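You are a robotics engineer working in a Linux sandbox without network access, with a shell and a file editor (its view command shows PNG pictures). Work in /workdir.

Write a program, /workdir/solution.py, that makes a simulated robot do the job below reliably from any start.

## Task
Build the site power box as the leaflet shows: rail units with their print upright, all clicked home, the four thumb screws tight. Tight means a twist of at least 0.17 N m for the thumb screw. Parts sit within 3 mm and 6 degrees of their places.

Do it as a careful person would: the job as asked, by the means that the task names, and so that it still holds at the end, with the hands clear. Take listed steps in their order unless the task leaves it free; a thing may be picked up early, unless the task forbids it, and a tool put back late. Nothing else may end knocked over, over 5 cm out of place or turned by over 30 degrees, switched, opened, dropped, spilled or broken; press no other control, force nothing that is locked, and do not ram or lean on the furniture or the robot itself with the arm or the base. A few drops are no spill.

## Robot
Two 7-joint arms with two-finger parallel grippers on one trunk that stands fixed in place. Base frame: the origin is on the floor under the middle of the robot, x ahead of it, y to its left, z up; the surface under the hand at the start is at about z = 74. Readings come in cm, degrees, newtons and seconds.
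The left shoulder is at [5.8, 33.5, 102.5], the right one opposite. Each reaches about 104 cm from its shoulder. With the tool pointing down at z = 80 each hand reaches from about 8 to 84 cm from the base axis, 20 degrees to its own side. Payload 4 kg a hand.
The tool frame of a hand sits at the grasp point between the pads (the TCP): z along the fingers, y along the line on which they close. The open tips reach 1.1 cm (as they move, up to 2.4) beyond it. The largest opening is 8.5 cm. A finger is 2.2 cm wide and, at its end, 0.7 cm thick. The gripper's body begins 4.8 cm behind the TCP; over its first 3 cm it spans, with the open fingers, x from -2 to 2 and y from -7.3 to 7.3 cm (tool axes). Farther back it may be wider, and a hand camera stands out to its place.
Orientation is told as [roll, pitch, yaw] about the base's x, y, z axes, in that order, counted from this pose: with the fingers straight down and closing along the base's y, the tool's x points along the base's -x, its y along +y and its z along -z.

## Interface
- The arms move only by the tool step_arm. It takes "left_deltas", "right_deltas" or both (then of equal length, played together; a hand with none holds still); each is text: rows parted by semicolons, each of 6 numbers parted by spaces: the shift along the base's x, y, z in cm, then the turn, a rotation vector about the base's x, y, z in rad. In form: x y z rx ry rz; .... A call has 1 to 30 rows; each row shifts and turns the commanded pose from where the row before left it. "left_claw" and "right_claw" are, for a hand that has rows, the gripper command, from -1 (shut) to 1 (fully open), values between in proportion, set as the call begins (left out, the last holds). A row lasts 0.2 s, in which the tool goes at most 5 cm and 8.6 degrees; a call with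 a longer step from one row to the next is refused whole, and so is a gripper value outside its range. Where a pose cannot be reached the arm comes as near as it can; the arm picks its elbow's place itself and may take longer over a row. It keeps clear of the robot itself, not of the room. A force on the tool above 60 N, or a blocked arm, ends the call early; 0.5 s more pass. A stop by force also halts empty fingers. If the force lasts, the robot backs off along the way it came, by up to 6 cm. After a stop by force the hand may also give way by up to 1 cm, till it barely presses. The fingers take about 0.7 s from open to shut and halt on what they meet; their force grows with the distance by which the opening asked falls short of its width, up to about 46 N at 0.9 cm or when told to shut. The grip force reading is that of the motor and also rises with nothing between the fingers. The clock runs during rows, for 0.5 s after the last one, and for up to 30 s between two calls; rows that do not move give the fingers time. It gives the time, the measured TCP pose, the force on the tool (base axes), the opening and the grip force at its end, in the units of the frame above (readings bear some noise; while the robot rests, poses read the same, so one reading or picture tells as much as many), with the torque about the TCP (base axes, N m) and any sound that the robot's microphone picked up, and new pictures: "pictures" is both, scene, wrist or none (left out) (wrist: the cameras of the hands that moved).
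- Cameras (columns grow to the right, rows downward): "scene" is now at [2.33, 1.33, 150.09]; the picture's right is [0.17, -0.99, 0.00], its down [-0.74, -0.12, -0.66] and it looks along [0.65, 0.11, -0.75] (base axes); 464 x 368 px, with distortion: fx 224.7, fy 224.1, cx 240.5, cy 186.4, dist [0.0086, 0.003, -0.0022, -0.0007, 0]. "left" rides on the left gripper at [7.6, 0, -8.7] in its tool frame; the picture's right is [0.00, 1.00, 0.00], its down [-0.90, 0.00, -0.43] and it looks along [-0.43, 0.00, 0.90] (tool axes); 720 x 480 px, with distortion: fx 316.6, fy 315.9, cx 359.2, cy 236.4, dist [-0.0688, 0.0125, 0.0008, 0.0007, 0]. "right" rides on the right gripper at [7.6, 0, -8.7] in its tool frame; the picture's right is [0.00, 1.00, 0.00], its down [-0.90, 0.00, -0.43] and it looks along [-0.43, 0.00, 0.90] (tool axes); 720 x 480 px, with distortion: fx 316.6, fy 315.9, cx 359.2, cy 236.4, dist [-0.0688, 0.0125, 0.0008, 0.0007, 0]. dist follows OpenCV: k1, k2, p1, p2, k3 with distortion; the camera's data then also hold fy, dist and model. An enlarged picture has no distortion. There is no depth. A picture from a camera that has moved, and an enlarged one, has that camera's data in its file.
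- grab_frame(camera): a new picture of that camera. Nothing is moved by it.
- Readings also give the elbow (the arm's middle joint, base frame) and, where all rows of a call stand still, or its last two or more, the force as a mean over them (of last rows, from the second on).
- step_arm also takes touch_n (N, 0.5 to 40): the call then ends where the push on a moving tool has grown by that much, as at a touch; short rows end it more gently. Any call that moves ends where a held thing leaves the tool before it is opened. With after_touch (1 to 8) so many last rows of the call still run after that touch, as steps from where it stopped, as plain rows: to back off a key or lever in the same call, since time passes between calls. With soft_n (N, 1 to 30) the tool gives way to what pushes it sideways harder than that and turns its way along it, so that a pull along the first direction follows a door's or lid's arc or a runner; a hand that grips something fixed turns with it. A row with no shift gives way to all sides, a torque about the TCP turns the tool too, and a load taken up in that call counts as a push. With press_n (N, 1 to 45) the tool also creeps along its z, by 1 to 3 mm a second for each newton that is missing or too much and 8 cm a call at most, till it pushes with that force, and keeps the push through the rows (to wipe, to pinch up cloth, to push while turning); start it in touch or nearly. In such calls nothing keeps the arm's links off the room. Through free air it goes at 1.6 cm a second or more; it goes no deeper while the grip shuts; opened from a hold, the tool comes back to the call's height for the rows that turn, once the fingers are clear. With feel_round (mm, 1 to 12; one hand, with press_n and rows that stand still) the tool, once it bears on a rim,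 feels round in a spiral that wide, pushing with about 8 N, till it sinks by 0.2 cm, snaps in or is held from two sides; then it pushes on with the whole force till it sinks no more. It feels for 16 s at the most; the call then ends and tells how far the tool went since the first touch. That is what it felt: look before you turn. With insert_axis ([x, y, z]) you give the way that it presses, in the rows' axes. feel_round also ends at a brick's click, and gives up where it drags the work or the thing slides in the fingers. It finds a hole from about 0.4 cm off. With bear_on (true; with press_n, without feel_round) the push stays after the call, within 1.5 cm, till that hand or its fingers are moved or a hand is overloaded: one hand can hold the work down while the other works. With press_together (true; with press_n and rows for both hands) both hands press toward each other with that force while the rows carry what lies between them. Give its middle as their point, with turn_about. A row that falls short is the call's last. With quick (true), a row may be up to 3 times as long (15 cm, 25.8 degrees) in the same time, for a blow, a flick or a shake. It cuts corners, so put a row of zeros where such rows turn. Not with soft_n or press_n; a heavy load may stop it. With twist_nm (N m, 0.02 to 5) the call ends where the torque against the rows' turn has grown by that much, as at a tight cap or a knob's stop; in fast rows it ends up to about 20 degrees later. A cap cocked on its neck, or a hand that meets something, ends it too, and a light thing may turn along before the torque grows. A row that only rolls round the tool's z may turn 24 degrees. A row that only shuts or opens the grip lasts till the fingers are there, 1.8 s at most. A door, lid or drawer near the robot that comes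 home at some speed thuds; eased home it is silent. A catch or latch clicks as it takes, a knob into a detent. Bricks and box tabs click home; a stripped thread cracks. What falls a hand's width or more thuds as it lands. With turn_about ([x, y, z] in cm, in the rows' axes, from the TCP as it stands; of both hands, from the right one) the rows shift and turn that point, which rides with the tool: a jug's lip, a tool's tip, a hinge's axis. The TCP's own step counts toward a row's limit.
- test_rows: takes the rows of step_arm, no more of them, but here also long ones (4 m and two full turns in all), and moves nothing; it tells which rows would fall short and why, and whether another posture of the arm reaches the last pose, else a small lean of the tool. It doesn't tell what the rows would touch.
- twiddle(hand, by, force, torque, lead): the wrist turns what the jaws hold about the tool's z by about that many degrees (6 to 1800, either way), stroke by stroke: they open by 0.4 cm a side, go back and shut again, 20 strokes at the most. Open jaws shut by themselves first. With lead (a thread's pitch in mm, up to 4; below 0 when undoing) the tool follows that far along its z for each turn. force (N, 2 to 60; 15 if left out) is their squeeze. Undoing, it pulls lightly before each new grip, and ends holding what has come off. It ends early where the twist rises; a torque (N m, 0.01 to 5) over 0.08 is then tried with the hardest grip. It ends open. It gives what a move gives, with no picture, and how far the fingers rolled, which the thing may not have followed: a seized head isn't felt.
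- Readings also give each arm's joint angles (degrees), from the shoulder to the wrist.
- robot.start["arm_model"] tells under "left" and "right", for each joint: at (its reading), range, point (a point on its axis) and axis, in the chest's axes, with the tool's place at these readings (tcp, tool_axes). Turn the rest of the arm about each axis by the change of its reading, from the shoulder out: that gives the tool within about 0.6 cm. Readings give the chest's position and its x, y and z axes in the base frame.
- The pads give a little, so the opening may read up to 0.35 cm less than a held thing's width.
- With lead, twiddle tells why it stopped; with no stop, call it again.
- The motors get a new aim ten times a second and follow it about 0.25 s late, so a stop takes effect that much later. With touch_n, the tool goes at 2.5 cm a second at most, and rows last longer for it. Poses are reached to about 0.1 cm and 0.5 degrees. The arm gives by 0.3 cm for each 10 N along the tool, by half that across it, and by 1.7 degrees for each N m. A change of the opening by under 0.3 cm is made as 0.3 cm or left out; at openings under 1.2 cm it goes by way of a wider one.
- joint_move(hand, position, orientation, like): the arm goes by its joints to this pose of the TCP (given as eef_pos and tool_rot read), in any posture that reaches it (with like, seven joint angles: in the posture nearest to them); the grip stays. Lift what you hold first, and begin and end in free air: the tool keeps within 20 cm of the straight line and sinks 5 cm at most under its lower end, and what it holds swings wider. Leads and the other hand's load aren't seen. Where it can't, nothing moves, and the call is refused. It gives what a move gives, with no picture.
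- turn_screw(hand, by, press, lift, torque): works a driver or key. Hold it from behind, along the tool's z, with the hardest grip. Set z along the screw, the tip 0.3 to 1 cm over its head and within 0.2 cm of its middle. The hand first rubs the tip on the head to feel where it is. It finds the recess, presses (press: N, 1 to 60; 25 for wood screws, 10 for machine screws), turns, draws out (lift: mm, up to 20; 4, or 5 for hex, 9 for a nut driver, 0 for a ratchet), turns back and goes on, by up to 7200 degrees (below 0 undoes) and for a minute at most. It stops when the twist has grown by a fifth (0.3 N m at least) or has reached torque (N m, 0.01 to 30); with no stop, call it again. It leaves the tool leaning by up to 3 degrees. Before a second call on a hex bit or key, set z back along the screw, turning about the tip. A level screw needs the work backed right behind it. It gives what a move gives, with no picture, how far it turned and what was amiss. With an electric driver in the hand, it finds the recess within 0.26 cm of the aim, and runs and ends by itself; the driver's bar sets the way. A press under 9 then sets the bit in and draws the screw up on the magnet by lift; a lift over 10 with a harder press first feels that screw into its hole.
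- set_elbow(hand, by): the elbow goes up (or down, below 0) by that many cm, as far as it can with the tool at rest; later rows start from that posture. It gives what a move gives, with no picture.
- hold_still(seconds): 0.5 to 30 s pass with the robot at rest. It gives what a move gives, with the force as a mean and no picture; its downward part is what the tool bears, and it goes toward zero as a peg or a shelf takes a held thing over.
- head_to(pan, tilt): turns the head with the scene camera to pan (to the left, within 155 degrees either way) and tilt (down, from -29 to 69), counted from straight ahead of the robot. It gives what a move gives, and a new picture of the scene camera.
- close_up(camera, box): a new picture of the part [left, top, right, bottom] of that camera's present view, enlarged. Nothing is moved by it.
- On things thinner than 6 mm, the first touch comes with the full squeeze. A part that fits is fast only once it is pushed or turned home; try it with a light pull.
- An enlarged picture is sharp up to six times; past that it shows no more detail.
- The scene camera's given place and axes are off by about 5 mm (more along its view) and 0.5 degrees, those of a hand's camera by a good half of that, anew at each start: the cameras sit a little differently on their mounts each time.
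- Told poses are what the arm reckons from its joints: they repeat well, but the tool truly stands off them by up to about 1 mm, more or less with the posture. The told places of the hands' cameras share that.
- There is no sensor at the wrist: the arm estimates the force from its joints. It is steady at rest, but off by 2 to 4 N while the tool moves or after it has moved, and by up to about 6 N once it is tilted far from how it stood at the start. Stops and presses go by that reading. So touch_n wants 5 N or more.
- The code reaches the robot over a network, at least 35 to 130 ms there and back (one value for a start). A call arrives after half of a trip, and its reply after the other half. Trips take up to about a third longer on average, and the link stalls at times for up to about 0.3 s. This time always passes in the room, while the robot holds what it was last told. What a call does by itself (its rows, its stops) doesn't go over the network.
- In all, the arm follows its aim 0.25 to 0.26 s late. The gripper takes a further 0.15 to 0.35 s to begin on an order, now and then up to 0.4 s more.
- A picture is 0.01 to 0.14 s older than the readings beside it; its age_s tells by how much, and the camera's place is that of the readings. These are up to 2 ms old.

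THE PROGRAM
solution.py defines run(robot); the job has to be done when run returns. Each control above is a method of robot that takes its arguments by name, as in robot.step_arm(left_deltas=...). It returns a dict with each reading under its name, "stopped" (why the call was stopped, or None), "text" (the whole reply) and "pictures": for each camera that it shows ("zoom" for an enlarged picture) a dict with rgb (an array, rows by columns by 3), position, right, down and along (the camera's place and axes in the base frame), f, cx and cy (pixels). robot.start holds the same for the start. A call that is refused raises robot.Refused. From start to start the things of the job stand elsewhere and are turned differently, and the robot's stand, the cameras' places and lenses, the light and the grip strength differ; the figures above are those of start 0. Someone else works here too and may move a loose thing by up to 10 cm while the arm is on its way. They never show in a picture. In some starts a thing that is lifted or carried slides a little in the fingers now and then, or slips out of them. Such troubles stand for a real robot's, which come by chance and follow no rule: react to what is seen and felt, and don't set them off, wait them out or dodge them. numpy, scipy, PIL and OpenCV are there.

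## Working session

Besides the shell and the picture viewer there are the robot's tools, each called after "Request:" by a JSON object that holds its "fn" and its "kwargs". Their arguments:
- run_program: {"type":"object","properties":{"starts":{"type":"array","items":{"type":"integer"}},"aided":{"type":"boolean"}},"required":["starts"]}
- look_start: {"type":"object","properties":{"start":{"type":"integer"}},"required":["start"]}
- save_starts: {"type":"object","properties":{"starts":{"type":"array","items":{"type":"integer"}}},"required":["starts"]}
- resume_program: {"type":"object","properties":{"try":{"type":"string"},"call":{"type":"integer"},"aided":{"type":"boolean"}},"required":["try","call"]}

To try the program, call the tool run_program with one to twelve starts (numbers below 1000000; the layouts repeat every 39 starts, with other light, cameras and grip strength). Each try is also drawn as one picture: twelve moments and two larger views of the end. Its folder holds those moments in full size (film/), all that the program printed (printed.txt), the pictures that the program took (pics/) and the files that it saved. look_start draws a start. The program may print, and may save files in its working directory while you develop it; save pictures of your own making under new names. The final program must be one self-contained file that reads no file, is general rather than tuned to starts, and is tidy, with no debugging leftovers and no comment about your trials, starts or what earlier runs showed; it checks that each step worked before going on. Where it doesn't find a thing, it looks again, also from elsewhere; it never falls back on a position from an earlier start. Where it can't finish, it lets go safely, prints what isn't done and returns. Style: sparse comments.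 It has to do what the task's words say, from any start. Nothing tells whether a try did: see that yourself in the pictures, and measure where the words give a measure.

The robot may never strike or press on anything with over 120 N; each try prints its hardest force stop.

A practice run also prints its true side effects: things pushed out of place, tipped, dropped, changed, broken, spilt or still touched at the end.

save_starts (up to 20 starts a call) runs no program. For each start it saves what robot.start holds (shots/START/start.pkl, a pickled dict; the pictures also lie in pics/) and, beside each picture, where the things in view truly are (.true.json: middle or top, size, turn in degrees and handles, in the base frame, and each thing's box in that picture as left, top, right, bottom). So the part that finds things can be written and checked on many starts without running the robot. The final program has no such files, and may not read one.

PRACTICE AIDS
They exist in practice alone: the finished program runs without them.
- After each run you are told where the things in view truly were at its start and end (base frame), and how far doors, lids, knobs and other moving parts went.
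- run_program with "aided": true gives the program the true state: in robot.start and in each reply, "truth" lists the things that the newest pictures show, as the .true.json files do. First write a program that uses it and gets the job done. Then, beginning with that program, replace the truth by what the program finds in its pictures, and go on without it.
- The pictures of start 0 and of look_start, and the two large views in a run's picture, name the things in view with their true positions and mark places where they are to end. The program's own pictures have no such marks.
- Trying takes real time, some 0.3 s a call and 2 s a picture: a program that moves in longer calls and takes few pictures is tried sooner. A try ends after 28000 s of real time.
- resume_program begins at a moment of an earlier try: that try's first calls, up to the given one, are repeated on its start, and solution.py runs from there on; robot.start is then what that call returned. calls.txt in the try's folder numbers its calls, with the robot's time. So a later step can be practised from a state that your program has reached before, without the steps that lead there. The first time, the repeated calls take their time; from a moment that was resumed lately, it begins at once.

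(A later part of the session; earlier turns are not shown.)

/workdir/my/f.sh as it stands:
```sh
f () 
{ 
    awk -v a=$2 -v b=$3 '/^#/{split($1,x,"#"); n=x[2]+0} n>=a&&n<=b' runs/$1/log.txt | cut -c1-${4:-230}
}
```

Request:
{"fn": "run_program", "kwargs": {"starts": [284,292,305,282,285,286,287,288]}}

```text
start 284: the program ran to its end; ended at 1630 s after 777 calls; force stops 0; side effects: none; picture: runs/031_start284/film.png
truly, at the start (base frame, cm): power box case middle [60.0, -5.0, 76.7], turned -90.0 degrees; copper busbar middle [38.1, -8.2, 75.4], turned -79.0 degrees; cable gland middle [34.3, 23.2, 75.7], turned 146.0 degrees; power box cover middle [65.3, 33.1, 76.2], turned -88.0 degrees; main switch middle [53.7, -45.8, 75.8], turned -58.0 degrees; earth leakage trip middle [67.0, -33.0, 77.4], turned -90.0 degrees; surge arrester middle [79.1, -33.9, 74.9], turned 71.0 degrees; supply lamp middle [50.1, -56.9, 74.9], turned 4.0 degrees; circuit breaker middle [61.0, -53.8, 74.9], turned 107.0 degrees; circuit breaker middle [63.5, -24.9, 74.9], turned -120.0 degrees; circuit breaker middle [60.9, -37.7, 74.9], turned 80.0 degrees; neutral block middle [73.6, -47.4, 74.9], turned -112.0 degrees; earth block middle [39.6, -27.9, 74.9], turned 8.0 degrees; yellow site outlet middle [50.3, -25.6, 76.6], turned 0.0 degrees; blue site outlet middle [49.2, -34.5, 76.6], turned -175.0 degrees; blue site outlet middle [41.0, -46.8, 76.6], turned -42.0 degrees
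truly, at the end (base frame, cm): power box case middle [60.1, -4.9, 76.7], turned -90.0 degrees; copper busbar middle [59.4, -4.8, 76.0], turned 90.0 degrees; cable gland middle [60.0, 9.4, 77.7], turned 90.0 degrees; power box cover middle [60.1, -4.9, 81.0], turned -90.0 degrees; main switch middle [64.3, 4.8, 78.0], turned -90.0 degrees; earth leakage trip middle [64.3, 0.8, 78.0], turned -90.0 degrees; surge arrester middle [64.3, -2.3, 77.6], turned -90.0 degrees; supply lamp middle [64.3, -4.5, 77.6], turned -90.0 degrees; circuit breaker middle [64.3, -11.1, 78.0], turned -90.0 degrees; circuit breaker middle [64.3, -6.7, 78.0], turned -90.0 degrees; circuit breaker middle [64.3, -8.9, 78.0], turned -90.0 degrees; neutral block middle [64.3, -13.3, 77.6], turned -90.0 degrees; earth block middle [64.3, -15.5, 77.6], turned -90.0 degrees; yellow site outlet middle [54.7, 2.7, 78.5], turned -90.0 degrees; blue site outlet middle [54.7, -12.5, 78.5], turned -90.0 degrees; blue site outlet middle [54.7, -4.9, 78.5], turned -90.0 degrees
The power box is built.
calls 772 cpu 264 real 2623
calls 775 cpu 265 real 2629

start 292: the program ran to its end; ended at 1614 s after 747 calls; force stops 0; side effects: none; picture: runs/031_start292/film.png
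truly, at the start (base frame, cm): power box case middle [53.0, 6.0, 76.7], turned -95.0 degrees; copper busbar middle [39.9, 6.9, 75.4], turned -85.0 degrees; cable gland middle [37.1, 21.2, 75.7], turned -2.0 degrees; power box cover middle [60.1, 39.5, 76.2], turned -7.0 degrees; main switch middle [33.3, -9.7, 75.8], turned 137.0 degrees; earth leakage trip middle [56.7, -46.7, 75.8], turned -62.0 degrees; surge arrester middle [31.9, -43.3, 74.9], turned -130.0 degrees; supply lamp middle [43.2, -25.9, 74.9], turned -17.0 degrees; circuit breaker middle [49.0, -13.5, 77.4], turned -105.0 degrees; circuit breaker middle [51.3, -19.7, 74.9], turned 144.0 degrees; circuit breaker middle [42.7, -43.2, 74.9], turned -28.0 degrees; neutral block middle [69.9, -32.2, 74.9], turned -159.0 degrees; earth block middle [57.8, -33.9, 74.9], turned -76.0 degrees; yellow site outlet middle [61.0, -20.3, 76.6], turned 13.0 degrees; blue site outlet middle [33.3, -22.9, 76.6], turned -178.0 degrees; blue site outlet middle [41.7, -34.5, 76.7], turned -73.0 degrees
truly, at the end (base frame, cm): power box case middle [52.9, 6.2, 76.7], turned -95.0 degrees; copper busbar middle [52.2, 6.3, 76.0], turned 85.0 degrees; cable gland middle [54.1, 20.5, 77.7], turned -96.0 degrees; power box cover middle [52.9, 6.3, 81.0], turned -95.0 degrees; main switch middle [57.9, 15.5, 78.0], turned -95.0 degrees; earth leakage trip middle [57.6, 11.5, 78.0], turned -95.0 degrees; surge arrester middle [57.3, 8.4, 77.6], turned -95.0 degrees; supply lamp middle [57.1, 6.2, 77.6], turned -95.0 degrees; circuit breaker middle [56.9, 4.0, 78.0], turned -95.0 degrees; circuit breaker middle [56.7, 1.9, 78.0], turned -95.0 degrees; circuit breaker middle [56.5, -0.3, 78.0], turned -95.0 degrees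; neutral block middle [56.3, -2.5, 77.6], turned -95.0 degrees; earth block middle [56.1, -4.7, 77.6], turned -95.0 degrees; yellow site outlet middle [48.2, 14.3, 78.5], turned -95.0 degrees; blue site outlet middle [47.5, 6.7, 78.5], turned -95.0 degrees; blue site outlet middle [46.8, -0.9, 78.5], turned -95.0 degrees
The power box is built.
calls 744 cpu 223 real 2602
calls 747 cpu 223 real 2608

start 305: the program ran to its end; ended at 1826 s after 835 calls; force stops 0; side effects: none; picture: runs/031_start305/film.png
truly, at the start (base frame, cm): power box case middle [61.0, 16.6, 76.7], turned -81.0 degrees; copper busbar middle [38.1, 24.2, 75.4], turned -108.0 degrees; cable gland middle [33.4, 36.5, 75.7], turned -63.0 degrees; power box cover middle [60.3, 55.0, 76.2], turned 80.0 degrees; main switch middle [59.6, -35.4, 75.8], turned 179.0 degrees; earth leakage trip middle [60.8, -8.9, 75.8], turned -2.0 degrees; surge arrester middle [68.3, -23.7, 77.0], turned -15.0 degrees; supply lamp middle [30.0, -21.6, 74.9], turned -173.0 degrees; circuit breaker middle [48.9, -4.0, 77.4], turned -115.0 degrees; circuit breaker middle [70.8, -8.5, 74.9], turned 15.0 degrees; circuit breaker middle [53.4, -36.1, 74.9], turned 11.0 degrees; neutral block middle [52.0, -24.8, 74.9], turned 43.0 degrees; earth block middle [33.1, -32.9, 74.9], turned 5.0 degrees; yellow site outlet middle [30.9, 1.5, 76.6], turned -121.0 degrees; blue site outlet middle [42.9, -18.9, 76.6], turned 103.0 degrees; blue site outlet middle [44.1, -35.6, 76.6], turned 7.0 degrees
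truly, at the end (base frame, cm): power box case middle [61.4, 16.5, 76.7], turned -82.0 degrees; copper busbar middle [60.6, 16.5, 76.0], turned 99.0 degrees; cable gland middle [59.3, 30.7, 77.7], turned -81.0 degrees; power box cover middle [61.4, 16.5, 81.0], turned -82.0 degrees; main switch middle [64.1, 26.7, 78.0], turned -82.0 degrees; earth leakage trip middle [64.7, 22.8, 78.0], turned -82.0 degrees; surge arrester middle [65.1, 19.7, 77.6], turned -82.0 degrees; supply lamp middle [65.4, 17.5, 77.6], turned -82.0 degrees; circuit breaker middle [65.8, 15.4, 78.0], turned -82.0 degrees; circuit breaker middle [66.1, 13.2, 78.0], turned -82.0 degrees; circuit breaker middle [66.4, 11.0, 78.0], turned -81.0 degrees; neutral block middle [66.7, 8.8, 77.6], turned -82.0 degrees; earth block middle [67.1, 6.7, 77.6], turned -82.0 degrees; yellow site outlet middle [54.9, 23.2, 78.5], turned -82.0 degrees; blue site outlet middle [57.1, 8.2, 78.5], turned -81.0 degrees; blue site outlet middle [56.0, 15.7, 78.5], turned -81.0 degrees
The power box is built.
calls 831 cpu 234 real 2822
calls 834 cpu 235 real 2827

start 282: the program ran to its end; ended at 1773 s after 829 calls; force stops 0; side effects: none; picture: runs/031_start282/film.png
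truly, at the start (base frame, cm): power box case middle [61.1, 9.8, 76.7], turned -89.0 degrees; copper busbar middle [47.8, 21.4, 75.4], turned 97.0 degrees; cable gland middle [41.0, 27.9, 75.7], turned -48.0 degrees; power box cover middle [63.2, 41.5, 76.2], turned -88.0 degrees; main switch middle [64.8, -10.8, 77.4], turned -78.0 degrees; earth leakage trip middle [61.1, -25.4, 75.8], turned 64.0 degrees; surge arrester middle [55.2, -42.3, 74.9], turned 65.0 degrees; supply lamp middle [80.1, -35.2, 74.9], turned -65.0 degrees; circuit breaker middle [48.6, -2.2, 77.4], turned 0.0 degrees; circuit breaker middle [65.9, -18.9, 74.9], turned 82.0 degrees; circuit breaker middle [53.5, -11.1, 74.9], turned 100.0 degrees; neutral block middle [84.6, -15.7, 74.9], turned -144.0 degrees; earth block middle [68.5, -42.9, 74.9], turned -138.0 degrees; yellow site outlet middle [50.6, -17.9, 76.6], turned -166.0 degrees; blue site outlet middle [41.1, -18.0, 76.6], turned 61.0 degrees; blue site outlet middle [40.2, -33.0, 76.6], turned -111.0 degrees
truly, at the end (base frame, cm): power box case middle [61.1, 9.9, 76.7], turned -89.0 degrees; copper busbar middle [60.4, 9.9, 76.0], turned -89.0 degrees; cable gland middle [60.9, 24.2, 77.7], turned -89.0 degrees; power box cover middle [61.1, 9.9, 81.0], turned -89.0 degrees; main switch middle [65.1, 19.6, 78.0], turned -89.0 degrees; earth leakage trip middle [65.2, 15.6, 78.0], turned -89.0 degrees; surge arrester middle [65.2, 12.5, 77.6], turned -89.0 degrees; supply lamp middle [65.3, 10.3, 77.6], turned -89.0 degrees; circuit breaker middle [65.3, 8.1, 78.0], turned -89.0 degrees; circuit breaker middle [65.4, 3.7, 78.0], turned -89.0 degrees; circuit breaker middle [65.3, 5.9, 78.0], turned -89.0 degrees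; neutral block middle [65.4, 1.5, 77.6], turned -89.0 degrees; earth block middle [65.4, -0.7, 77.6], turned -89.0 degrees; yellow site outlet middle [55.6, 17.4, 78.5], turned -89.0 degrees; blue site outlet middle [55.8, 2.2, 78.5], turned -89.0 degrees; blue site outlet middle [55.7, 9.8, 78.5], turned -89.0 degrees
The power box is built.
calls 826 cpu 267 real 2754
calls 829 cpu 268 real 2759

start 285: the program ran to its end; ended at 1661 s after 778 calls; force stops 0; side effects: none; picture: runs/031_start285/film.png
truly, at the start (base frame, cm): power box case middle [64.9, -8.4, 76.7], turned -90.0 degrees; copper busbar middle [46.7, -7.1, 75.4], turned -90.0 degrees; cable gland middle [68.4, 15.9, 75.7], turned 160.0 degrees; power box cover middle [78.4, 31.7, 76.2], turned -4.0 degrees; main switch middle [49.8, -44.5, 75.8], turned -102.0 degrees; earth leakage trip middle [47.7, -33.9, 75.8], turned 170.0 degrees; surge arrester middle [83.3, -33.6, 77.0], turned -60.0 degrees; supply lamp middle [83.9, -47.8, 74.9], turned -103.0 degrees; circuit breaker middle [49.3, -58.0, 74.9], turned -114.0 degrees; circuit breaker middle [79.9, -15.2, 74.9], turned -161.0 degrees; circuit breaker middle [58.9, -35.0, 77.4], turned 151.0 degrees; neutral block middle [69.4, -37.1, 74.9], turned 78.0 degrees; earth block middle [62.0, -46.8, 77.0], turned -93.0 degrees; yellow site outlet middle [50.8, -24.3, 77.9], turned -88.0 degrees; blue site outlet middle [60.1, -55.8, 76.6], turned -72.0 degrees; blue site outlet middle [69.7, -56.2, 76.6], turned -30.0 degrees
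truly, at the end (base frame, cm): power box case middle [65.1, -8.4, 76.7], turned -90.0 degrees; copper busbar middle [64.4, -8.4, 76.0], turned 90.0 degrees; cable gland middle [65.2, 5.9, 77.7], turned -90.0 degrees; power box cover middle [65.1, -8.4, 81.0], turned -90.0 degrees; main switch middle [69.3, 1.3, 78.0], turned -90.0 degrees; earth leakage trip middle [69.3, -2.7, 78.0], turned -90.0 degrees; surge arrester middle [69.3, -5.8, 77.6], turned -91.0 degrees; supply lamp middle [69.3, -8.0, 77.6], turned -91.0 degrees; circuit breaker middle [69.3, -12.4, 78.0], turned -90.0 degrees; circuit breaker middle [69.2, -14.6, 78.0], turned -90.0 degrees; circuit breaker middle [69.3, -10.2, 78.0], turned -91.0 degrees; neutral block middle [69.2, -16.8, 77.6], turned -90.0 degrees; earth block middle [69.2, -19.0, 77.6], turned -91.0 degrees; yellow site outlet middle [59.7, -0.8, 78.5], turned -90.0 degrees; blue site outlet middle [59.7, -8.4, 78.5], turned -91.0 degrees; blue site outlet middle [59.6, -16.0, 78.5], turned -90.0 degrees
The power box is built.
calls 775 cpu 211 real 2750
calls 778 cpu 211 real 2757

start 286: the program ran to its end; ended at 1717 s after 859 calls; force stops 0; side effects: none; picture: runs/031_start286/film.png
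truly, at the start (base frame, cm): power box case middle [60.0, 10.0, 76.7], turned -90.0 degrees; copper busbar middle [42.4, 15.8, 75.4], turned -96.0 degrees; cable gland middle [50.4, 38.2, 75.7], turned -155.0 degrees; power box cover middle [72.2, 44.3, 76.2], turned -172.0 degrees; main switch middle [65.0, -9.6, 75.8], turned 76.0 degrees; earth leakage trip middle [75.6, -14.1, 75.8], turned -8.0 degrees; surge arrester middle [56.9, -39.8, 74.9], turned -109.0 degrees; supply lamp middle [41.8, -40.4, 74.9], turned -127.0 degrees; circuit breaker middle [54.5, -12.6, 74.9], turned 24.0 degrees; circuit breaker middle [80.7, -36.0, 74.9], turned -56.0 degrees; circuit breaker middle [55.5, -20.4, 77.4], turned -90.0 degrees; neutral block middle [53.1, -28.8, 77.0], turned -120.0 degrees; earth block middle [64.8, -29.6, 74.9], turned -66.0 degrees; yellow site outlet middle [41.7, -10.0, 76.6], turned -38.0 degrees; blue site outlet middle [42.5, -19.6, 77.9], turned -91.0 degrees; blue site outlet middle [42.4, -27.8, 76.6], turned -14.0 degrees
truly, at the end (base frame, cm): power box case middle [60.0, 10.0, 76.7], turned -90.0 degrees; copper busbar middle [59.3, 10.0, 76.0], turned -90.0 degrees; cable gland middle [60.2, 24.3, 77.7], turned 90.0 degrees; power box cover middle [59.9, 10.0, 81.0], turned -90.0 degrees; main switch middle [64.3, 19.7, 78.0], turned -90.0 degrees; earth leakage trip middle [64.2, 15.7, 78.0], turned -90.0 degrees; surge arrester middle [64.2, 12.6, 77.6], turned -90.0 degrees; supply lamp middle [64.2, 10.4, 77.6], turned -90.0 degrees; circuit breaker middle [64.2, 6.0, 78.0], turned -90.0 degrees; circuit breaker middle [64.1, 3.8, 78.0], turned -91.0 degrees; circuit breaker middle [64.2, 8.2, 78.0], turned -90.0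 degrees; neutral block middle [64.1, 1.6, 77.6], turned -90.0 degrees; earth block middle [64.1, -0.6, 77.6], turned -90.0 degrees; yellow site outlet middle [54.6, 17.7, 78.5], turned -90.0 degrees; blue site outlet middle [54.6, 10.1, 78.5], turned -91.0 degrees; blue site outlet middle [54.5, 2.5, 78.5], turned -90.0 degrees
The power box is built.
calls 856 cpu 252 real 2527
calls 859 cpu 252 real 2532

start 287: the program ran to its end; ended at 1704 s after 823 calls; force stops 0; side effects: none; picture: runs/031_start287/film.png
truly, at the start (base frame, cm): power box case middle [49.7, 11.8, 76.7], turned 90.0 degrees; copper busbar middle [30.7, 3.2, 75.4], turned -82.0 degrees; cable gland middle [29.9, 16.3, 75.7], turned 45.0 degrees; power box cover middle [51.7, 47.3, 76.2], turned -95.0 degrees; main switch middle [55.8, -18.4, 75.8], turned 170.0 degrees; earth leakage trip middle [58.7, -35.1, 75.8], turned -82.0 degrees; surge arrester middle [71.7, -18.1, 74.9], turned 45.0 degrees; supply lamp middle [42.9, -41.0, 74.9], turned 41.0 degrees; circuit breaker middle [54.4, -7.9, 77.4], turned -80.0 degrees; circuit breaker middle [55.2, -28.8, 77.4], turned -71.0 degrees; circuit breaker middle [44.9, -31.4, 74.9], turned -89.0 degrees; neutral block middle [28.4, -32.2, 74.9], turned -87.0 degrees; earth block middle [66.2, -43.3, 74.9], turned -104.0 degrees; yellow site outlet middle [40.1, -9.0, 76.6], turned 128.0 degrees; blue site outlet middle [36.2, -26.2, 76.6], turned -26.0 degrees; blue site outlet middle [30.0, -41.6, 76.6], turned 103.0 degrees
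truly, at the end (base frame, cm): power box case middle [49.8, 11.8, 76.7], turned 90.0 degrees; cable gland middle [49.8, -2.5, 77.7], turned 90.0 degrees; power box cover middle [49.8, 11.8, 81.0], turned 90.0 degrees; main switch middle [45.6, 2.1, 78.0], turned 90.0 degrees; earth leakage trip middle [45.6, 6.1, 78.0], turned 90.0 degrees; surge arrester middle [45.6, 9.2, 77.6], turned 90.0 degrees; supply lamp middle [45.6, 11.4, 77.6], turned 90.0 degrees; circuit breaker middle [45.6, 13.6, 78.0], turned 90.0 degrees; circuit breaker middle [45.6, 15.8, 78.0], turned 90.0 degrees; circuit breaker middle [45.6, 18.0, 78.0], turned 90.0 degrees; neutral block middle [45.6, 20.2, 77.6], turned 90.0 degrees; earth block middle [45.6, 22.4, 77.6], turned 90.0 degrees; yellow site outlet middle [55.2, 4.2, 78.5], turned 90.0 degrees; blue site outlet middle [55.2, 19.4, 78.5], turned 90.0 degrees; blue site outlet middle [55.2, 11.8, 78.5], turned 90.0 degrees; breaker window middle [45.6, 11.8, 81.0], turned 90.0 degrees
The power box is built.
calls 820 cpu 248 real 2601
calls 823 cpu 248 real 2607

start 288: the program ran to its end; ended at 1760 s after 838 calls; force stops 0; side effects: none; picture: runs/031_start288/film.png
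truly, at the start (base frame, cm): power box case middle [55.0, 10.0, 76.7], turned -90.0 degrees; copper busbar middle [33.8, 7.4, 75.4], turned 74.0 degrees; cable gland middle [39.2, 24.5, 75.7], turned 10.0 degrees; power box cover middle [64.8, 45.6, 76.2], turned -161.0 degrees; main switch middle [69.8, -19.9, 75.8], turned -124.0 degrees; earth leakage trip middle [66.9, -40.9, 75.8], turned -5.0 degrees; surge arrester middle [51.4, -22.9, 74.9], turned -141.0 degrees; supply lamp middle [65.9, -28.9, 77.0], turned -66.0 degrees; circuit breaker middle [69.8, 11.8, 74.9], turned 1.0 degrees; circuit breaker middle [57.6, -37.5, 74.9], turned -85.0 degrees; circuit breaker middle [46.3, -41.3, 74.9], turned -23.0 degrees; neutral block middle [36.2, -39.0, 74.9], turned 82.0 degrees; earth block middle [36.6, -18.3, 74.9], turned 90.0 degrees; yellow site outlet middle [39.8, -10.6, 77.9], turned -81.0 degrees; blue site outlet middle [51.1, -10.6, 76.6], turned 97.0 degrees; blue site outlet middle [34.7, -27.7, 76.6], turned -104.0 degrees
truly, at the end (base frame, cm): power box case middle [55.3, 10.1, 76.7], turned -90.0 degrees; copper busbar middle [54.6, 10.2, 76.0], turned -90.0 degrees; cable gland middle [55.3, 24.4, 77.7], turned -91.0 degrees; power box cover middle [55.3, 10.1, 81.0], turned -90.0 degrees; main switch middle [59.5, 19.8, 78.0], turned -91.0 degrees; earth leakage trip middle [59.5, 15.8, 78.0], turned -90.0 degrees; surge arrester middle [59.5, 12.7, 77.6], turned -90.0 degrees; supply lamp middle [59.5, 10.5, 77.6], turned -91.0 degrees; circuit breaker middle [59.4, 3.9, 78.0], turned -90.0 degrees; circuit breaker middle [59.4, 8.3, 78.0], turned -90.0 degrees; circuit breaker middle [59.4, 6.1, 78.0], turned -90.0 degrees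; neutral block middle [59.4, 1.7, 77.6], turned -90.0 degrees; earth block middle [59.4, -0.5, 77.6], turned -90.0 degrees; yellow site outlet middle [49.9, 17.8, 78.5], turned -90.0 degrees; blue site outlet middle [49.8, 2.6, 78.5], turned -90.0 degrees; blue site outlet middle [49.9, 10.2, 78.5], turned -90.0 degrees
The power box is built.
calls 835 cpu 282 real 2790
calls 838 cpu 283 real 2796
```

```bash
cd /workdir; for s in 284 292 305 282 285 286 287 288; do python my/sum.py 031_start$s | grep -E "###|!|lost|STOP|DRAG|hunt|thud|SURVEY|thumb|windo|busba|cable" | cut -c1-260; done
```

```text
### 031_start284
SURVEY lost []
31 cable r w3.4 15/15S h0.86 p0.06
45 busba l w1.0 0/0S h0.76 p0.04
323 blue  r w4.4 10/10 h0.42 !329 the right arm finds no way h0.84
402 thumb r w2.2 30/60S h0.93 g0.05 p0.35 p0.02 stroke right 9 0.0 T3
482 thumb r w2.2 15/15 h0.91
494 thumb r w2.2 30/60S J h0.98 g0.03 p-0.03 stroke right 9 0.0 T2
574 thumb l w4.0 15/15 h0.91
587 thumb r w2.2 30/60S J h0.97 g0.06 p0.00 stroke right 9 0.0 T2
667 thumb l w4.0 15/15 h0.96 J
681 thumb l w2.2 60/30S h0.75 g0.02 p0.00 stroke left 9 0.0 T2
758 windo l w5.4 0/0S h0.96 p0.10 snap
### 031_start292
SURVEY lost []
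30 cable l w3.4 0/0S h0.61 p-0.04
43 busba l w0.7 0/0S h0.67 p0.05
385 thumb l w2.2 30/60S J h0.92 g-0.03 p-0.01 stroke left 9 0.0 T3
466 thumb r w2.2 30/60S J h0.98 g0.12 p-0.01 stroke right 9 0.0 T- T2
550 thumb r w2.2 30/60S J h0.97 g0.14 p-0.01 stroke right 9 0.0 T7
629 thumb r w2.2 15/15 h0.89
641 thumb r w2.2 30/60S h0.92 g-0.05 p0.59 p0.82 p0.82 p0.01 stroke left 9 0.0 T2
728 windo l w5.4 15/15S h0.91 p0.20 snap
### 031_start305
 search@48 suppl:0.88[ 30 -22  75]SURVEY lost []
50 cable l w3.4 15/15S h0.66 p-0.08
63 busba l w1.0 0/0S h0.72 p0.15
347 yello l w4.4 0/0S lost@353 yello 0.98 !353 the fingers did not close on the yellow outlet search@355 yello:0.82[ 49 -13  78] hunt@360 yello 0.89/1.06 [ 48.9 -13.   77.9] z[0. 0. 1.]  6s
453 thumb l w2.2 30/60S J h0.94 g0.01 p0.40 p0.41 p0.80 p0.02 stroke left 9 0.0 T4
543 thumb r w2.2 0/0 h0.81
556 thumb l w2.2 30/60S h0.94 g0.08 p0.01 stroke left 19 15.0 T2
649 thumb l w2.2 30/60S J h0.97 g0.09 p-0.01 stroke left 9 0.0 T2
728 thumb l w2.2 15/15 h0.82
740 thumb l w2.2 30/60S h0.96 g0.18 p0.00 stroke left 9 0.0 T3
817 windo l w5.4 0/0S h0.90 p-0.03 snap
### 031_start282
SURVEY lost []
27 cable l w3.4 0/0S h0.51 p0.00
40 busba l w0.7 0/0S h0.56 p0.08
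94 surge r w4.5 45/45 h0.79 !104 the surge arrester could not be set down h0.88 h0.88 h0.87 lost@125 surge 0.87 search@127 surge:0.97[77 19 77] hunt@132 surge 0.94/1.36 [76.9 18.9 77. ] z[0. 0. 1.]  6s
238 circu r w4.5 30/60 STOP@244  6 : the held thing left the tool; the commanded pose is now the measu !244 the right arm was interrupted: stopped in row 6 (righ lost@247 circu 0.98 search@250 circu:0.81[ 63 -14  75] hunt@254 circu 0.78/2.19 [ 63.3 -14.4  74.9
256 circu l w4.5 30/60 STOP@262  5 : the held thing left the tool; the commanded pose is now the measu !262 the left arm was interrupted: stopped in row 5 (left  lost@262 circu 0.91 search@265 circu:0.78[ 63 -14  75] hunt@270 circu 0.91/2.25 [ 63.5 -13.9  74.9
382 blue  r w4.4 35/45 h0.52 h0.92 STOP@392  4 : the held thing left the tool; the commanded pose is now the measu !392 the right arm was interrupted: stopped in row 4 (righ lost@395 blue  0.92 search@398 blue :0.90[ 55 -16  77] hunt@402 blue  0.76/1.32 [ 54.9
468 thumb l w2.2 30/60S J h0.92 g0.13 p-0.00 stroke left 9 0.0 T2
548 thumb r w2.2 15/15 h0.98
560 thumb r w2.2 30/60S h0.97 g0.17 p0.02 stroke right 19 15.0 T3
655 thumb l w2.2 30/60S h0.89 g0.01 p0.00 stroke left 9 0.0 J T2
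735 thumb l w2.2 30/60S h0.72 g0.00 p0.01 stroke left 9 0.0 T2
812 windo l w5.4 0/0S h0.94 p0.10 snap
### 031_start285
SURVEY lost []
27 cable l w3.4 0/0S h0.65 p-0.05
41 busba r w1.0 0/0S h0.79 p0.13
387 thumb r w2.2 60/30S h0.78 g0.01 p0.01 stroke right 9 0.0 T2
464 thumb r w2.2 30/60S J h0.95 g0.10 p0.75 p0.81 p0.80 p0.01 stroke right 9 0.0 T2
552 thumb r w2.2 30/60S h0.98 g0.11 p0.00 stroke right 9 0.0 T2
631 thumb l w2.2 45/45S h0.82 g0.05 p-0.01 stroke left 13 15.0 T2
761 windo l w5.4 30/30S h0.90 p-0.00 snap
### 031_start286
SURVEY lost []
27 cable l w3.4 0/0S h0.70 p0.02
40 busba l w0.7 0/0S h0.73 p0.75 p0.75 p0.75 p0.74 p0.75 p0.72 p0.72 h0.64 p0.63 p0.62 p0.62 p0.62 p0.62 p0.61 p0.61 h0.60 p0.55 p0.53 p0.53 p0.53 p0.54 p0.53 p0.55 !116 the busbar does not go into its place h0.61 lost@123 busba 0.61 search@127 busba:0.62[52 3
131 busba l w1.0 0/0S h0.73 p0.03
170 main  l w4.5 15/15S lost@176 main  0.88 !176 the fingers did not close on the main switch search@178 main :0.91[ 67 -16  77] hunt@183 main  0.93/1.46 [ 66.6 -15.6  77.4] z[0. 0. 1.]  6s
498 thumb l w2.2 30/60S J h0.98 g0.08 p-0.04 stroke left 9 0.0 T2
578 thumb r w2.2 30/60S h0.96 g-0.06 p0.00 stroke right 9 0.0 T2
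656 thumb l w2.2 0/0 h0.94
668 thumb l w2.2 60/30S h0.83 g0.09 p0.77 p0.76 p-0.01 stroke left 9 0.0 T2
751 thumb l w3.8 8/8 h0.96
764 thumb l w2.2 30/60S h0.97 g0.15 p0.02 stroke left 9 0.0 T3
842 windo l w5.4 0/0S h0.92 p0.04 snap
### 031_start287
SURVEY lost []
31 cable r w3.4 0/0S h0.86 p-0.07
45 busba l w1.0 0/0S STOP@51  7 : the held thing left the tool; the commanded pose is now the measu !51 the left arm was interrupted: stopped in row 7 (left  lost@51 busba 0.56 hunt@59 busba 0.96/1.06 [45.  10.7 76.1] z[-0.   1.   0.1]A  6s
60 busba r w2.8 1/-1A h0.99 h0.81 J
89 busba l w0.7 0/0S !89 the left arm finds no way
95 busba l w0.7 15/15S h0.67 p0.05
355 yello l w4.4 0/0S lost@361 yello 0.98 !361 the fingers did not close on the yellow outlet search@363 yello:0.79[ 51 -17  78] hunt@368 yello 0.92/1.02 [ 51.2 -17.5  77.9] z[0. 0. 1.]  6s
450 thumb r w2.2 30/60S h0.98 g0.03 p0.04 stroke right 9 0.0 T3
527 thumb r w2.2 0/0 h0.95 J
541 thumb r w2.2 60/30S h0.83 g0.07 p0.75 p0.79 p0.01 stroke left 9 0.0 T2
626 thumb r w2.2 15/15 h0.81
638 thumb r w2.2 60/30S h0.74 g0.02 p0.02 stroke left 9 0.0 T2
716 thumb l w2.2 15/15 h0.84
729 thumb l w2.2 60/30S h0.64 g0.07 p0.01 stroke left 9 0.0 T2
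806 windo l w5.4 15/15S h0.92 p0.01 snap
### 031_start288
SURVEY lost []
30 cable l w3.4 0/0S h0.55 p-0.05
44 busba r w1.0 0/0S h0.65 p0.03
340 blue  l w4.4 0/0S STOP@346  5 : the held thing left the tool; the commanded pose is now the measu !346 the left arm was interrupted: stopped in row 5 (left  lost@346 blue  0.98 search@349 blue :0.95[ 54 -17  77] hunt@354 blue  0.76/1.42 [ 54.  -17.1  76.6]
381 blue  r w4.4 46/30S STOP@387  8 : the held thing left the tool; the commanded pose is now the measu !387 the right arm was interrupted: stopped in row 8 (righ lost@387 blue  0.97 search@391 blue :0.84[ 51 -29  77] hunt@395 blue  0.89/1.19 [ 51.2 -29.   76.
396 blue  r w4.4 35/45 STOP@402  12 : the held thing left the tool; the commanded pose is now the meas !402 the right arm was interrupted: stopped in row 12 (rig lost@405 blue  0.96 search@408 blue :0.84[ 53 -28  77] hunt@413 blue  0.88/1.36 [ 52.8 -28.1  76.6
455 thumb l w2.2 30/60S J h0.89 g-0.09 p0.77 p0.26 !474 the thumb screw slipped lost@474 thumb 0.89 STOP@475  2 : the held thing left the tool; the commanded pose is now the measu hunt@481 thumb 0.70/0.64 [47.2 23.4 80.9] z[-0.1 -0.   1. ]A  4s stroke left 9 0
543 thumb r w2.2 30/60S h0.99 g0.03 p-0.02 stroke right 9 0.0 T5
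621 thumb l w2.2 0/0 h0.83
634 thumb r w2.2 30/60S h0.97 g-0.00 p-0.01 stroke right 9 0.0 T7
713 thumb l w2.2 15/15 h0.79
726 thumb l w2.2 60/30S h0.79 g-0.02 p-0.01 stroke left 9 0.0 T2
803 windo l w5.4 0/0S STOP@809  5 : the held thing left the tool; the commanded pose is now the measu !809 the left arm was interrupted: stopped in row 5 (left  lost@812 windo 0.90 search@815 windo:0.87[43 50 75] hunt@820 windo 0.74/0.34 [43.2 50.1 75.2] z[0. 
821 windo l w5.4 0/0S h0.95 p-0.04 snap
```

```bash
cd /workdir; cat > my/ends.py <<'EOF'
import sys,glob,cv2,numpy as np
ims=[cv2.resize(cv2.imread(f),(480,320),interpolation=cv2.INTER_AREA) for f in sorted(glob.glob(f'/workdir/runs/{sys.argv[1]}_*/end_raw.jpg'))]
ims+=[ims[0]*0]*(-len(ims)%3)
cv2.imwrite('/workdir/my/m.png',np.vstack([np.hstack(ims[i:i+3]) for i in range(0,len(ims),3)]))
EOF
python my/ends.py 031; ls runs/031_start284 | grep -v -E "^[pvsh][0-9]+\." 
```

```text
calls.txt
end.jpg
end_raw.jpg
film
film.png
log.txt
pics
printed.txt
solution.py
```

View /workdir/my/m.png

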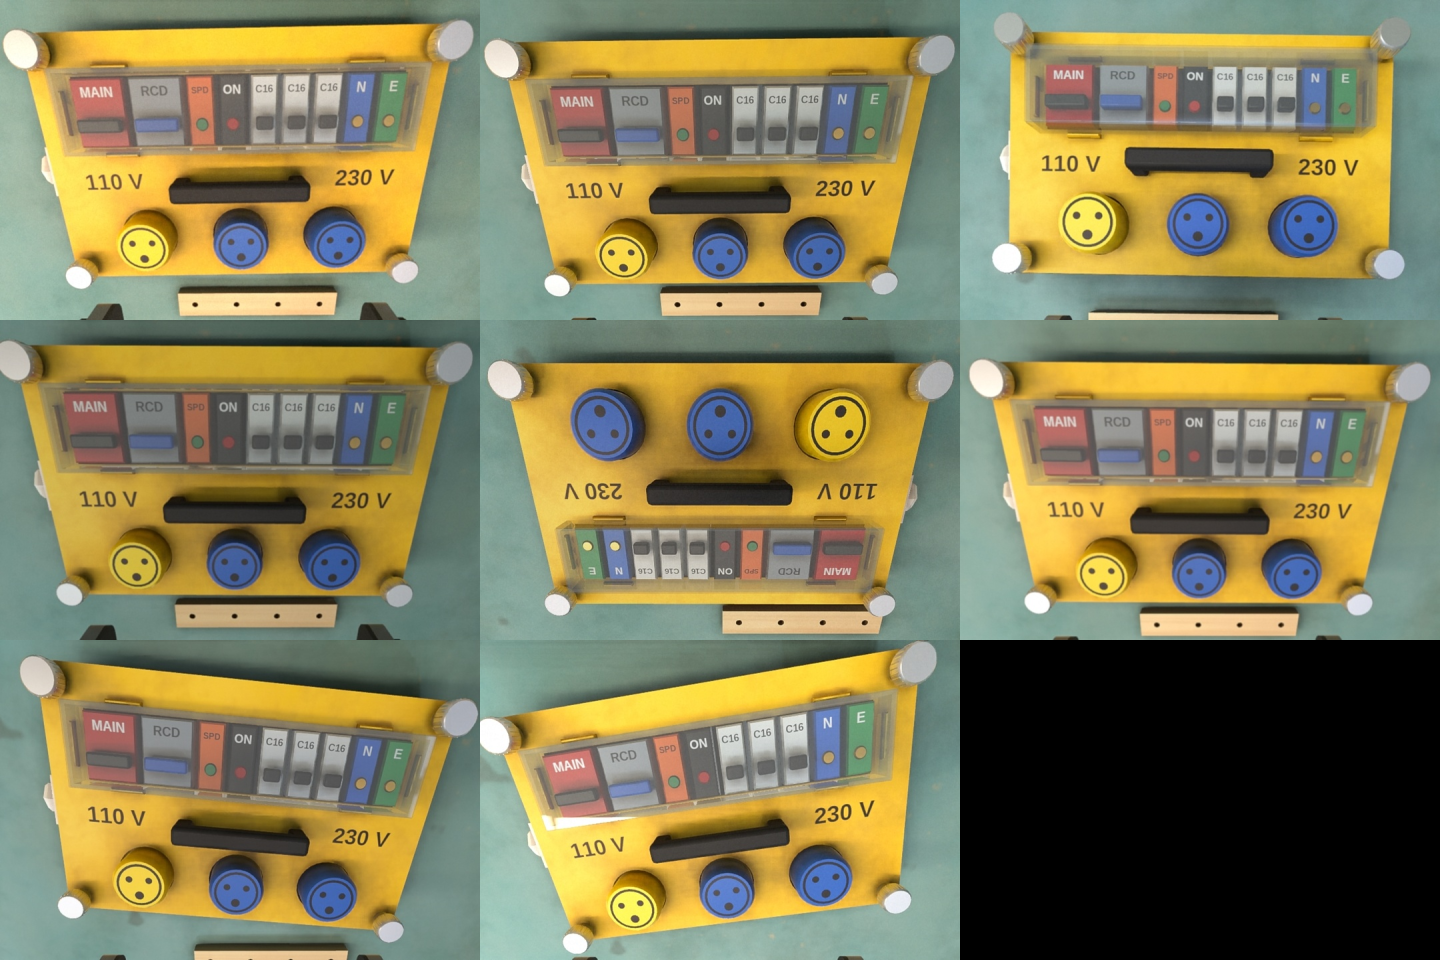

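```bash
cd /workdir; . my/f.sh; f 031_start286 36 135 150 | grep -v -E "touch_n=10|Ldeltas=2 \|" | head -70; echo ------; f 031_start305 343 356 190; echo -----; f 031_start286 166 177 190; echo ----; f 031_start287 351 362 190
```

```text
  proud 0.02
#37 91s step_ Ldeltas=5 touch_n=40 | [60.06 24.27 79.05] t1 F[-0. -2.  3.] g3.40 STOP  3 : touch 
#38 92s step_ Ldeltas=1 Lclaw=0.06 | [60.06 24.27 79.05] t1 F[ 0. -2.  2.] g4.48  
== busbar at call 39 cpu 52 real 243
#40 97s step_ Ldeltas=15 Lclaw=1.0 | [42.32 15.7  85.57] t0 F[ 1. -1.  1.] g8.48  
  look v041 odd [] screw  0.61 d0.16o ; busbar 0.50 d0.03o ; window 0.95 d0.09o 
TAKE busbar left cost 2.3 w0.7 tilt 0/0 [42.3 15.7 74. ] t0 h84  -> seat
#42 99s step_ Ldeltas=2 Lclaw=-0.58 | [42.27 15.62 81.16] t0 F[ 0. -1.  0.] g1.76  
#43 101s step_ Ldeltas=2 touch_n=12 | [42.25 15.7  78.48] t0 F[ 0. -2.  3.] g1.76  
#44 102s step_ Ldeltas=1 Lclaw=-1.0 | [42.28 15.78 78.51] t0 F[ 1. -2.  2.] g0.80  
#46 109s step_ Ldeltas=26 | [59.12  9.95 82.42] t0 F[-2. -1. -0.] g0.80  
  look v047 odd [] case 0.92 d0.11o ; screw  0.96 d0.29o ; thumb  0.81 d0.10o 
  hold 0.73 [-0.06  0.01 -0.78] [-0.  -1.5 -0.1] 
#48 111s step_ Ldeltas=1 | [59.19 10.02 82.41] t1 F[-1. -1. -0.] g0.80  
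  proud 0.75
  proud 0.75
  proud 0.75
  proud 0.74
  proud 0.75
  proud 0.72
  proud 0.72
#70 139s step_ Ldeltas=3 | [59.27  9.99 81.73] t1 F[-1. -1. -1.] g0.80  
  look v071 odd [] case 0.91 d0.02o ; screw  0.92 d0.00o ; thumb  0.89 d0.01o 
  hold 0.64 [-0.02  0.    0.1 ] [ 0.  -0.3  0.1] 
#72 140s step_ Ldeltas=1 | [59.19  9.98 81.63] t2 F[-0. -0. -1.] g0.80  
  proud 0.63
  proud 0.62
  proud 0.62
  proud 0.62
  proud 0.62
  proud 0.61
  proud 0.61
#94 166s step_ Ldeltas=3 | [59.52 10.01 81.8 ] t2 F[-1. -1. -2.] g0.80  
  look v095 odd [] case 0.92 d0.01o ; screw  0.93 d0.00o ; thumb  0.82 d0.01o 
  hold 0.60 [ 0.01 -0.01  0.06] [ 0.2 -0.2  0. ] 
#96 169s step_ Ldeltas=1 | [59.26 10.02 81.83] t2 F[ 0. -1. -2.] g0.80  
  proud 0.55
  proud 0.53
  proud 0.53
  proud 0.53
  proud 0.54
  proud 0.53
  proud 0.55
FAILED the busbar does not go into its place 
#118 196s step_ Ldeltas=9 | [51.69 36.08 79.84] t2 F[ 1. -2. -0.] g0.80  
  look v119 odd [] window 0.72 d0.14o 
  hold 0.61 [ 0.01  0.02 -0.07] [-0.2  0.5  0.2] 
#120 198s step_ Ldeltas=1 | [51.84 36.11 79.87] t2 F[ 0. -2. -1.] g0.80  
#122 200s step_ Ldeltas=1 Lclaw=-0.58 | [51.82 36.15 78.42] t2 F[ 0. -1.  1.] g1.72  
NOTE lost@123 busba 0.61
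== busbar at call 123 cpu 58 real 395
#124 203s step_ Ldeltas=7 Lclaw=1.0 | [ 52.09  35.77 106.71] t0 F[-0. -1.  1.] g8.53  
#126 208s step_ Ldeltas=20 Lclaw=1.0 | [40.33 49.92 91.69] t45 F[-1. -5.  1.] g8.53  
NOTE search@127 busba:0.62[52 36 75]
#128 215s step_ Ldeltas=17 | [49.94 19.99 87.91] t45 F[-0. -1.  0.] g8.53  
#129 216s step_ Ldeltas=3 Lclaw=1.0 | [44.41 19.77 91.54] t45 F[-0. -1. -1.] g8.53  
NOTE hunt@130 busba 0.67/0.63 [51.9 36.1 75.4] z[0. 0. 1.]  4s
#131 224s step_ Ldeltas=8 Lclaw=1.0 | [51.85 36.24 85.02] t0 F[ 0. -3.  0.] g8.53  
  look v132 odd [] cover 0.92 d0.00o ; window 0.79 d0.09o ; busbar 0.49 d0.05o 
TAKE busbar left cost 1.2 w1.0 tilt 0/0 [51.91 36.16 74.  ] t0 h90  -> seat
#133 225s step_ Ldeltas=2 Lclaw=-0.51 | [51.94 36.14 81.03] t0 F[ 0. -2.  1.] g2.04  
#134 228s step_ Ldeltas=3 touch_n=12 | [51.89 36.2  77.07] t0 F[ 0. -1.  1.] g2.04  
#135 229s step_ Ldeltas=1 Lclaw=-1.0 | [51.88 36.12 77.08] t0 F[ 0. -0.  1.] g1.00  
------
#343 730s step_ Rdeltas=1 touch_n=10 | [50.39 -5.7  81.05] t60 F[-2. -1. -1.] g4.33  
#344 731s step_ Rdeltas=1 Rclaw=0.28 | [50.39 -5.7  81.07] t60 F[-2. -0. -0.] g5.40  
#345 732s step_ Rdeltas=2 | [50.37 -5.76 83.58] t60 F[-2.  0. -1.] g5.40  
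== yellow outlet at call 345 cpu 153 real 1014
#346 737s step_ Rdeltas=17 Rclaw=1.0 | [ 36.01 -48.02 105.02] t0 F[-0.  1. -1.] g8.53  
#347 740s step_ Ldeltas=14 Lclaw=1.0 | [50.36 -4.54 89.6 ] t0 F[ 0.  2. -0.] g8.48  
  look v348 odd [] screw  0.95 d0.33o ; blue o 0.89 d0.04o ; thumb  0.92 d0.08o ; yellow 0.98 d0.15o 
TAKE yellow outlet left cost 0.9 w4.4 tilt 0/0 [50.2  -4.58 74.  ] t0 h-82  -> seat
#349 744s step_ Ldeltas=2 Lclaw=0.28 | [50.18 -4.55 85.78] t0 F[-1.  2. -0.] g5.47  
#350 746s step_ Ldeltas=3 touch_n=12 | [50.26 -4.56 81.58] t0 F[-0.  1. -1.] g5.47  
#351 747s step_ Ldeltas=1 Lclaw=-1.0 | [50.28 -4.57 81.63] t0 F[-0.  1. -1.] g0.00  
#352 749s step_ Ldeltas=1 Lclaw=0.28 | [50.27 -4.58 81.64] t0 F[-0.  1. -1.] g5.52  
#353 750s step_ Ldeltas=1 | [50.24 -4.55 83.6 ] t0 F[-0.  1. -2.] g5.52  
NOTE lost@353 yello 0.98
FAILED the fingers did not close on the yellow outlet 
== yellow outlet at call 353 cpu 155 real 1031
#354 752s step_ Ldeltas=7 Lclaw=1.0 | [ 49.94  -4.67 106.66] t0 F[ 0.  1. -1.] g8.53  
NOTE search@355 yello:0.82[ 49 -13  78]
#356 756s step_ Ldeltas=13 Lclaw=1.0 | [45.63  4.66 91.68] t45 F[-2. -2. -1.] g8.53  
-----
#166 293s step_ Rdeltas=2 touch_n=10 | [ 65.9  -10.54  80.85] t61 F[-5.  1. -1.] g4.48  
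#167 294s step_ Rdeltas=1 Rclaw=0.31 | [ 65.9  -10.55  80.75] t61 F[-4.  2. -0.] g5.64  
#168 295s step_ Rdeltas=2 | [ 65.88 -10.51  83.32] t61 F[-4.  1. -3.] g5.64  
== main switch at call 168 cpu 78 real 516
#169 299s step_ Rdeltas=16 Rclaw=1.0 | [ 35.91 -48.04 105.13] t0 F[-0.  1. -1.] g8.53  
#170 303s step_ Ldeltas=17 Lclaw=1.0 | [65.95 -8.2  88.81] t15 F[-1. -2.  0.] g8.53  
  look v171 odd [] earth  0.92 d0.01o ; circui 0.88 d0.05o ; circui 0.77 d0.06o ; main s 0.88 d0.13o 
TAKE main switch left cost 2.5 w4.5 tilt 15/15 [65.85 -9.34 74.  ] t0 h-90  -> seat
#172 306s step_ Ldeltas=2 Lclaw=0.31 | [65.84 -8.9  85.13] t15 F[-0. -2.  0.] g5.60  
#173 308s step_ Ldeltas=3 touch_n=12 | [65.79 -8.81 81.  ] t15 F[-1. -2.  3.] g5.60  
#174 310s step_ Ldeltas=1 Lclaw=-1.0 | [65.8  -8.76 81.02] t15 F[-0. -2.  1.] g0.00  
#175 311s step_ Ldeltas=1 Lclaw=0.31 | [65.79 -8.76 81.02] t15 F[-0. -2.  1.] g5.60  
#176 312s step_ Ldeltas=1 | [65.83 -8.78 82.95] t15 F[-0. -1.  2.] g5.60  
NOTE lost@176 main  0.88
FAILED the fingers did not close on the main switch 
== main switch at call 176 cpu 80 real 531
#177 315s step_ Ldeltas=14 Lclaw=1.0 | [ 52.43  -9.38 103.64] t25 F[-1. -2.  0.] g8.48  
NOTE search@178 main :0.91[ 67 -16  77]
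----
#351 726s step_ Rdeltas=2 touch_n=10 | [ 44.73 -10.72  81.64] t30 F[-0. -0.  2.] g4.31  
#352 727s step_ Rdeltas=1 Rclaw=0.28 | [ 44.73 -10.72  81.64] t30 F[-0.  0. -1.] g5.39  
#353 728s step_ Rdeltas=2 | [ 44.8  -10.74  83.98] t30 F[-0.  0. -3.] g5.39  
== yellow outlet at call 353 cpu 162 real 1059
#354 733s step_ Rdeltas=14 Rclaw=1.0 | [ 35.98 -48.07 104.99] t0 F[-1.  2. -2.] g8.51  
#355 736s step_ Ldeltas=15 Lclaw=1.0 | [ 44.68 -11.35  89.62] t0 F[1. 1. 0.] g8.47  
  look v356 odd [] case 0.70 d0.11o ; screw  0.90 d0.12o ; blue o 0.81 d0.03 ; thumb  0.92 d0.01o ; yellow 0.98 d0.04o 
TAKE yellow outlet left cost 1.0 w4.4 tilt 0/0 [ 44.7  -11.33  74.  ] t0 h90  -> seat
#357 740s step_ Ldeltas=2 Lclaw=0.28 | [ 44.69 -11.31  85.84] t0 F[ 1. -1.  1.] g5.48  
#358 742s step_ Ldeltas=3 touch_n=12 | [ 44.65 -11.36  81.61] t0 F[ 2. -0. -0.] g5.48  
#359 744s step_ Ldeltas=1 Lclaw=-1.0 | [ 44.73 -11.37  81.61] t0 F[ 0. -0. -0.] g0.00  
#360 745s step_ Ldeltas=1 Lclaw=0.28 | [ 44.73 -11.37  81.61] t0 F[ 0. -0. -0.] g5.43  
#361 746s step_ Ldeltas=1 | [ 44.67 -11.3   83.6 ] t0 F[1. 0. 0.] g5.43  
NOTE lost@361 yello 0.98
FAILED the fingers did not close on the yellow outlet 
== yellow outlet at call 361 cpu 165 real 1075
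#362 748s step_ Ldeltas=7 Lclaw=1.0 | [ 44.23 -11.34 106.78] t0 F[ 1. -0. -1.] g8.51  
NOTE search@363 yello:0.79[ 51 -17  78]
```

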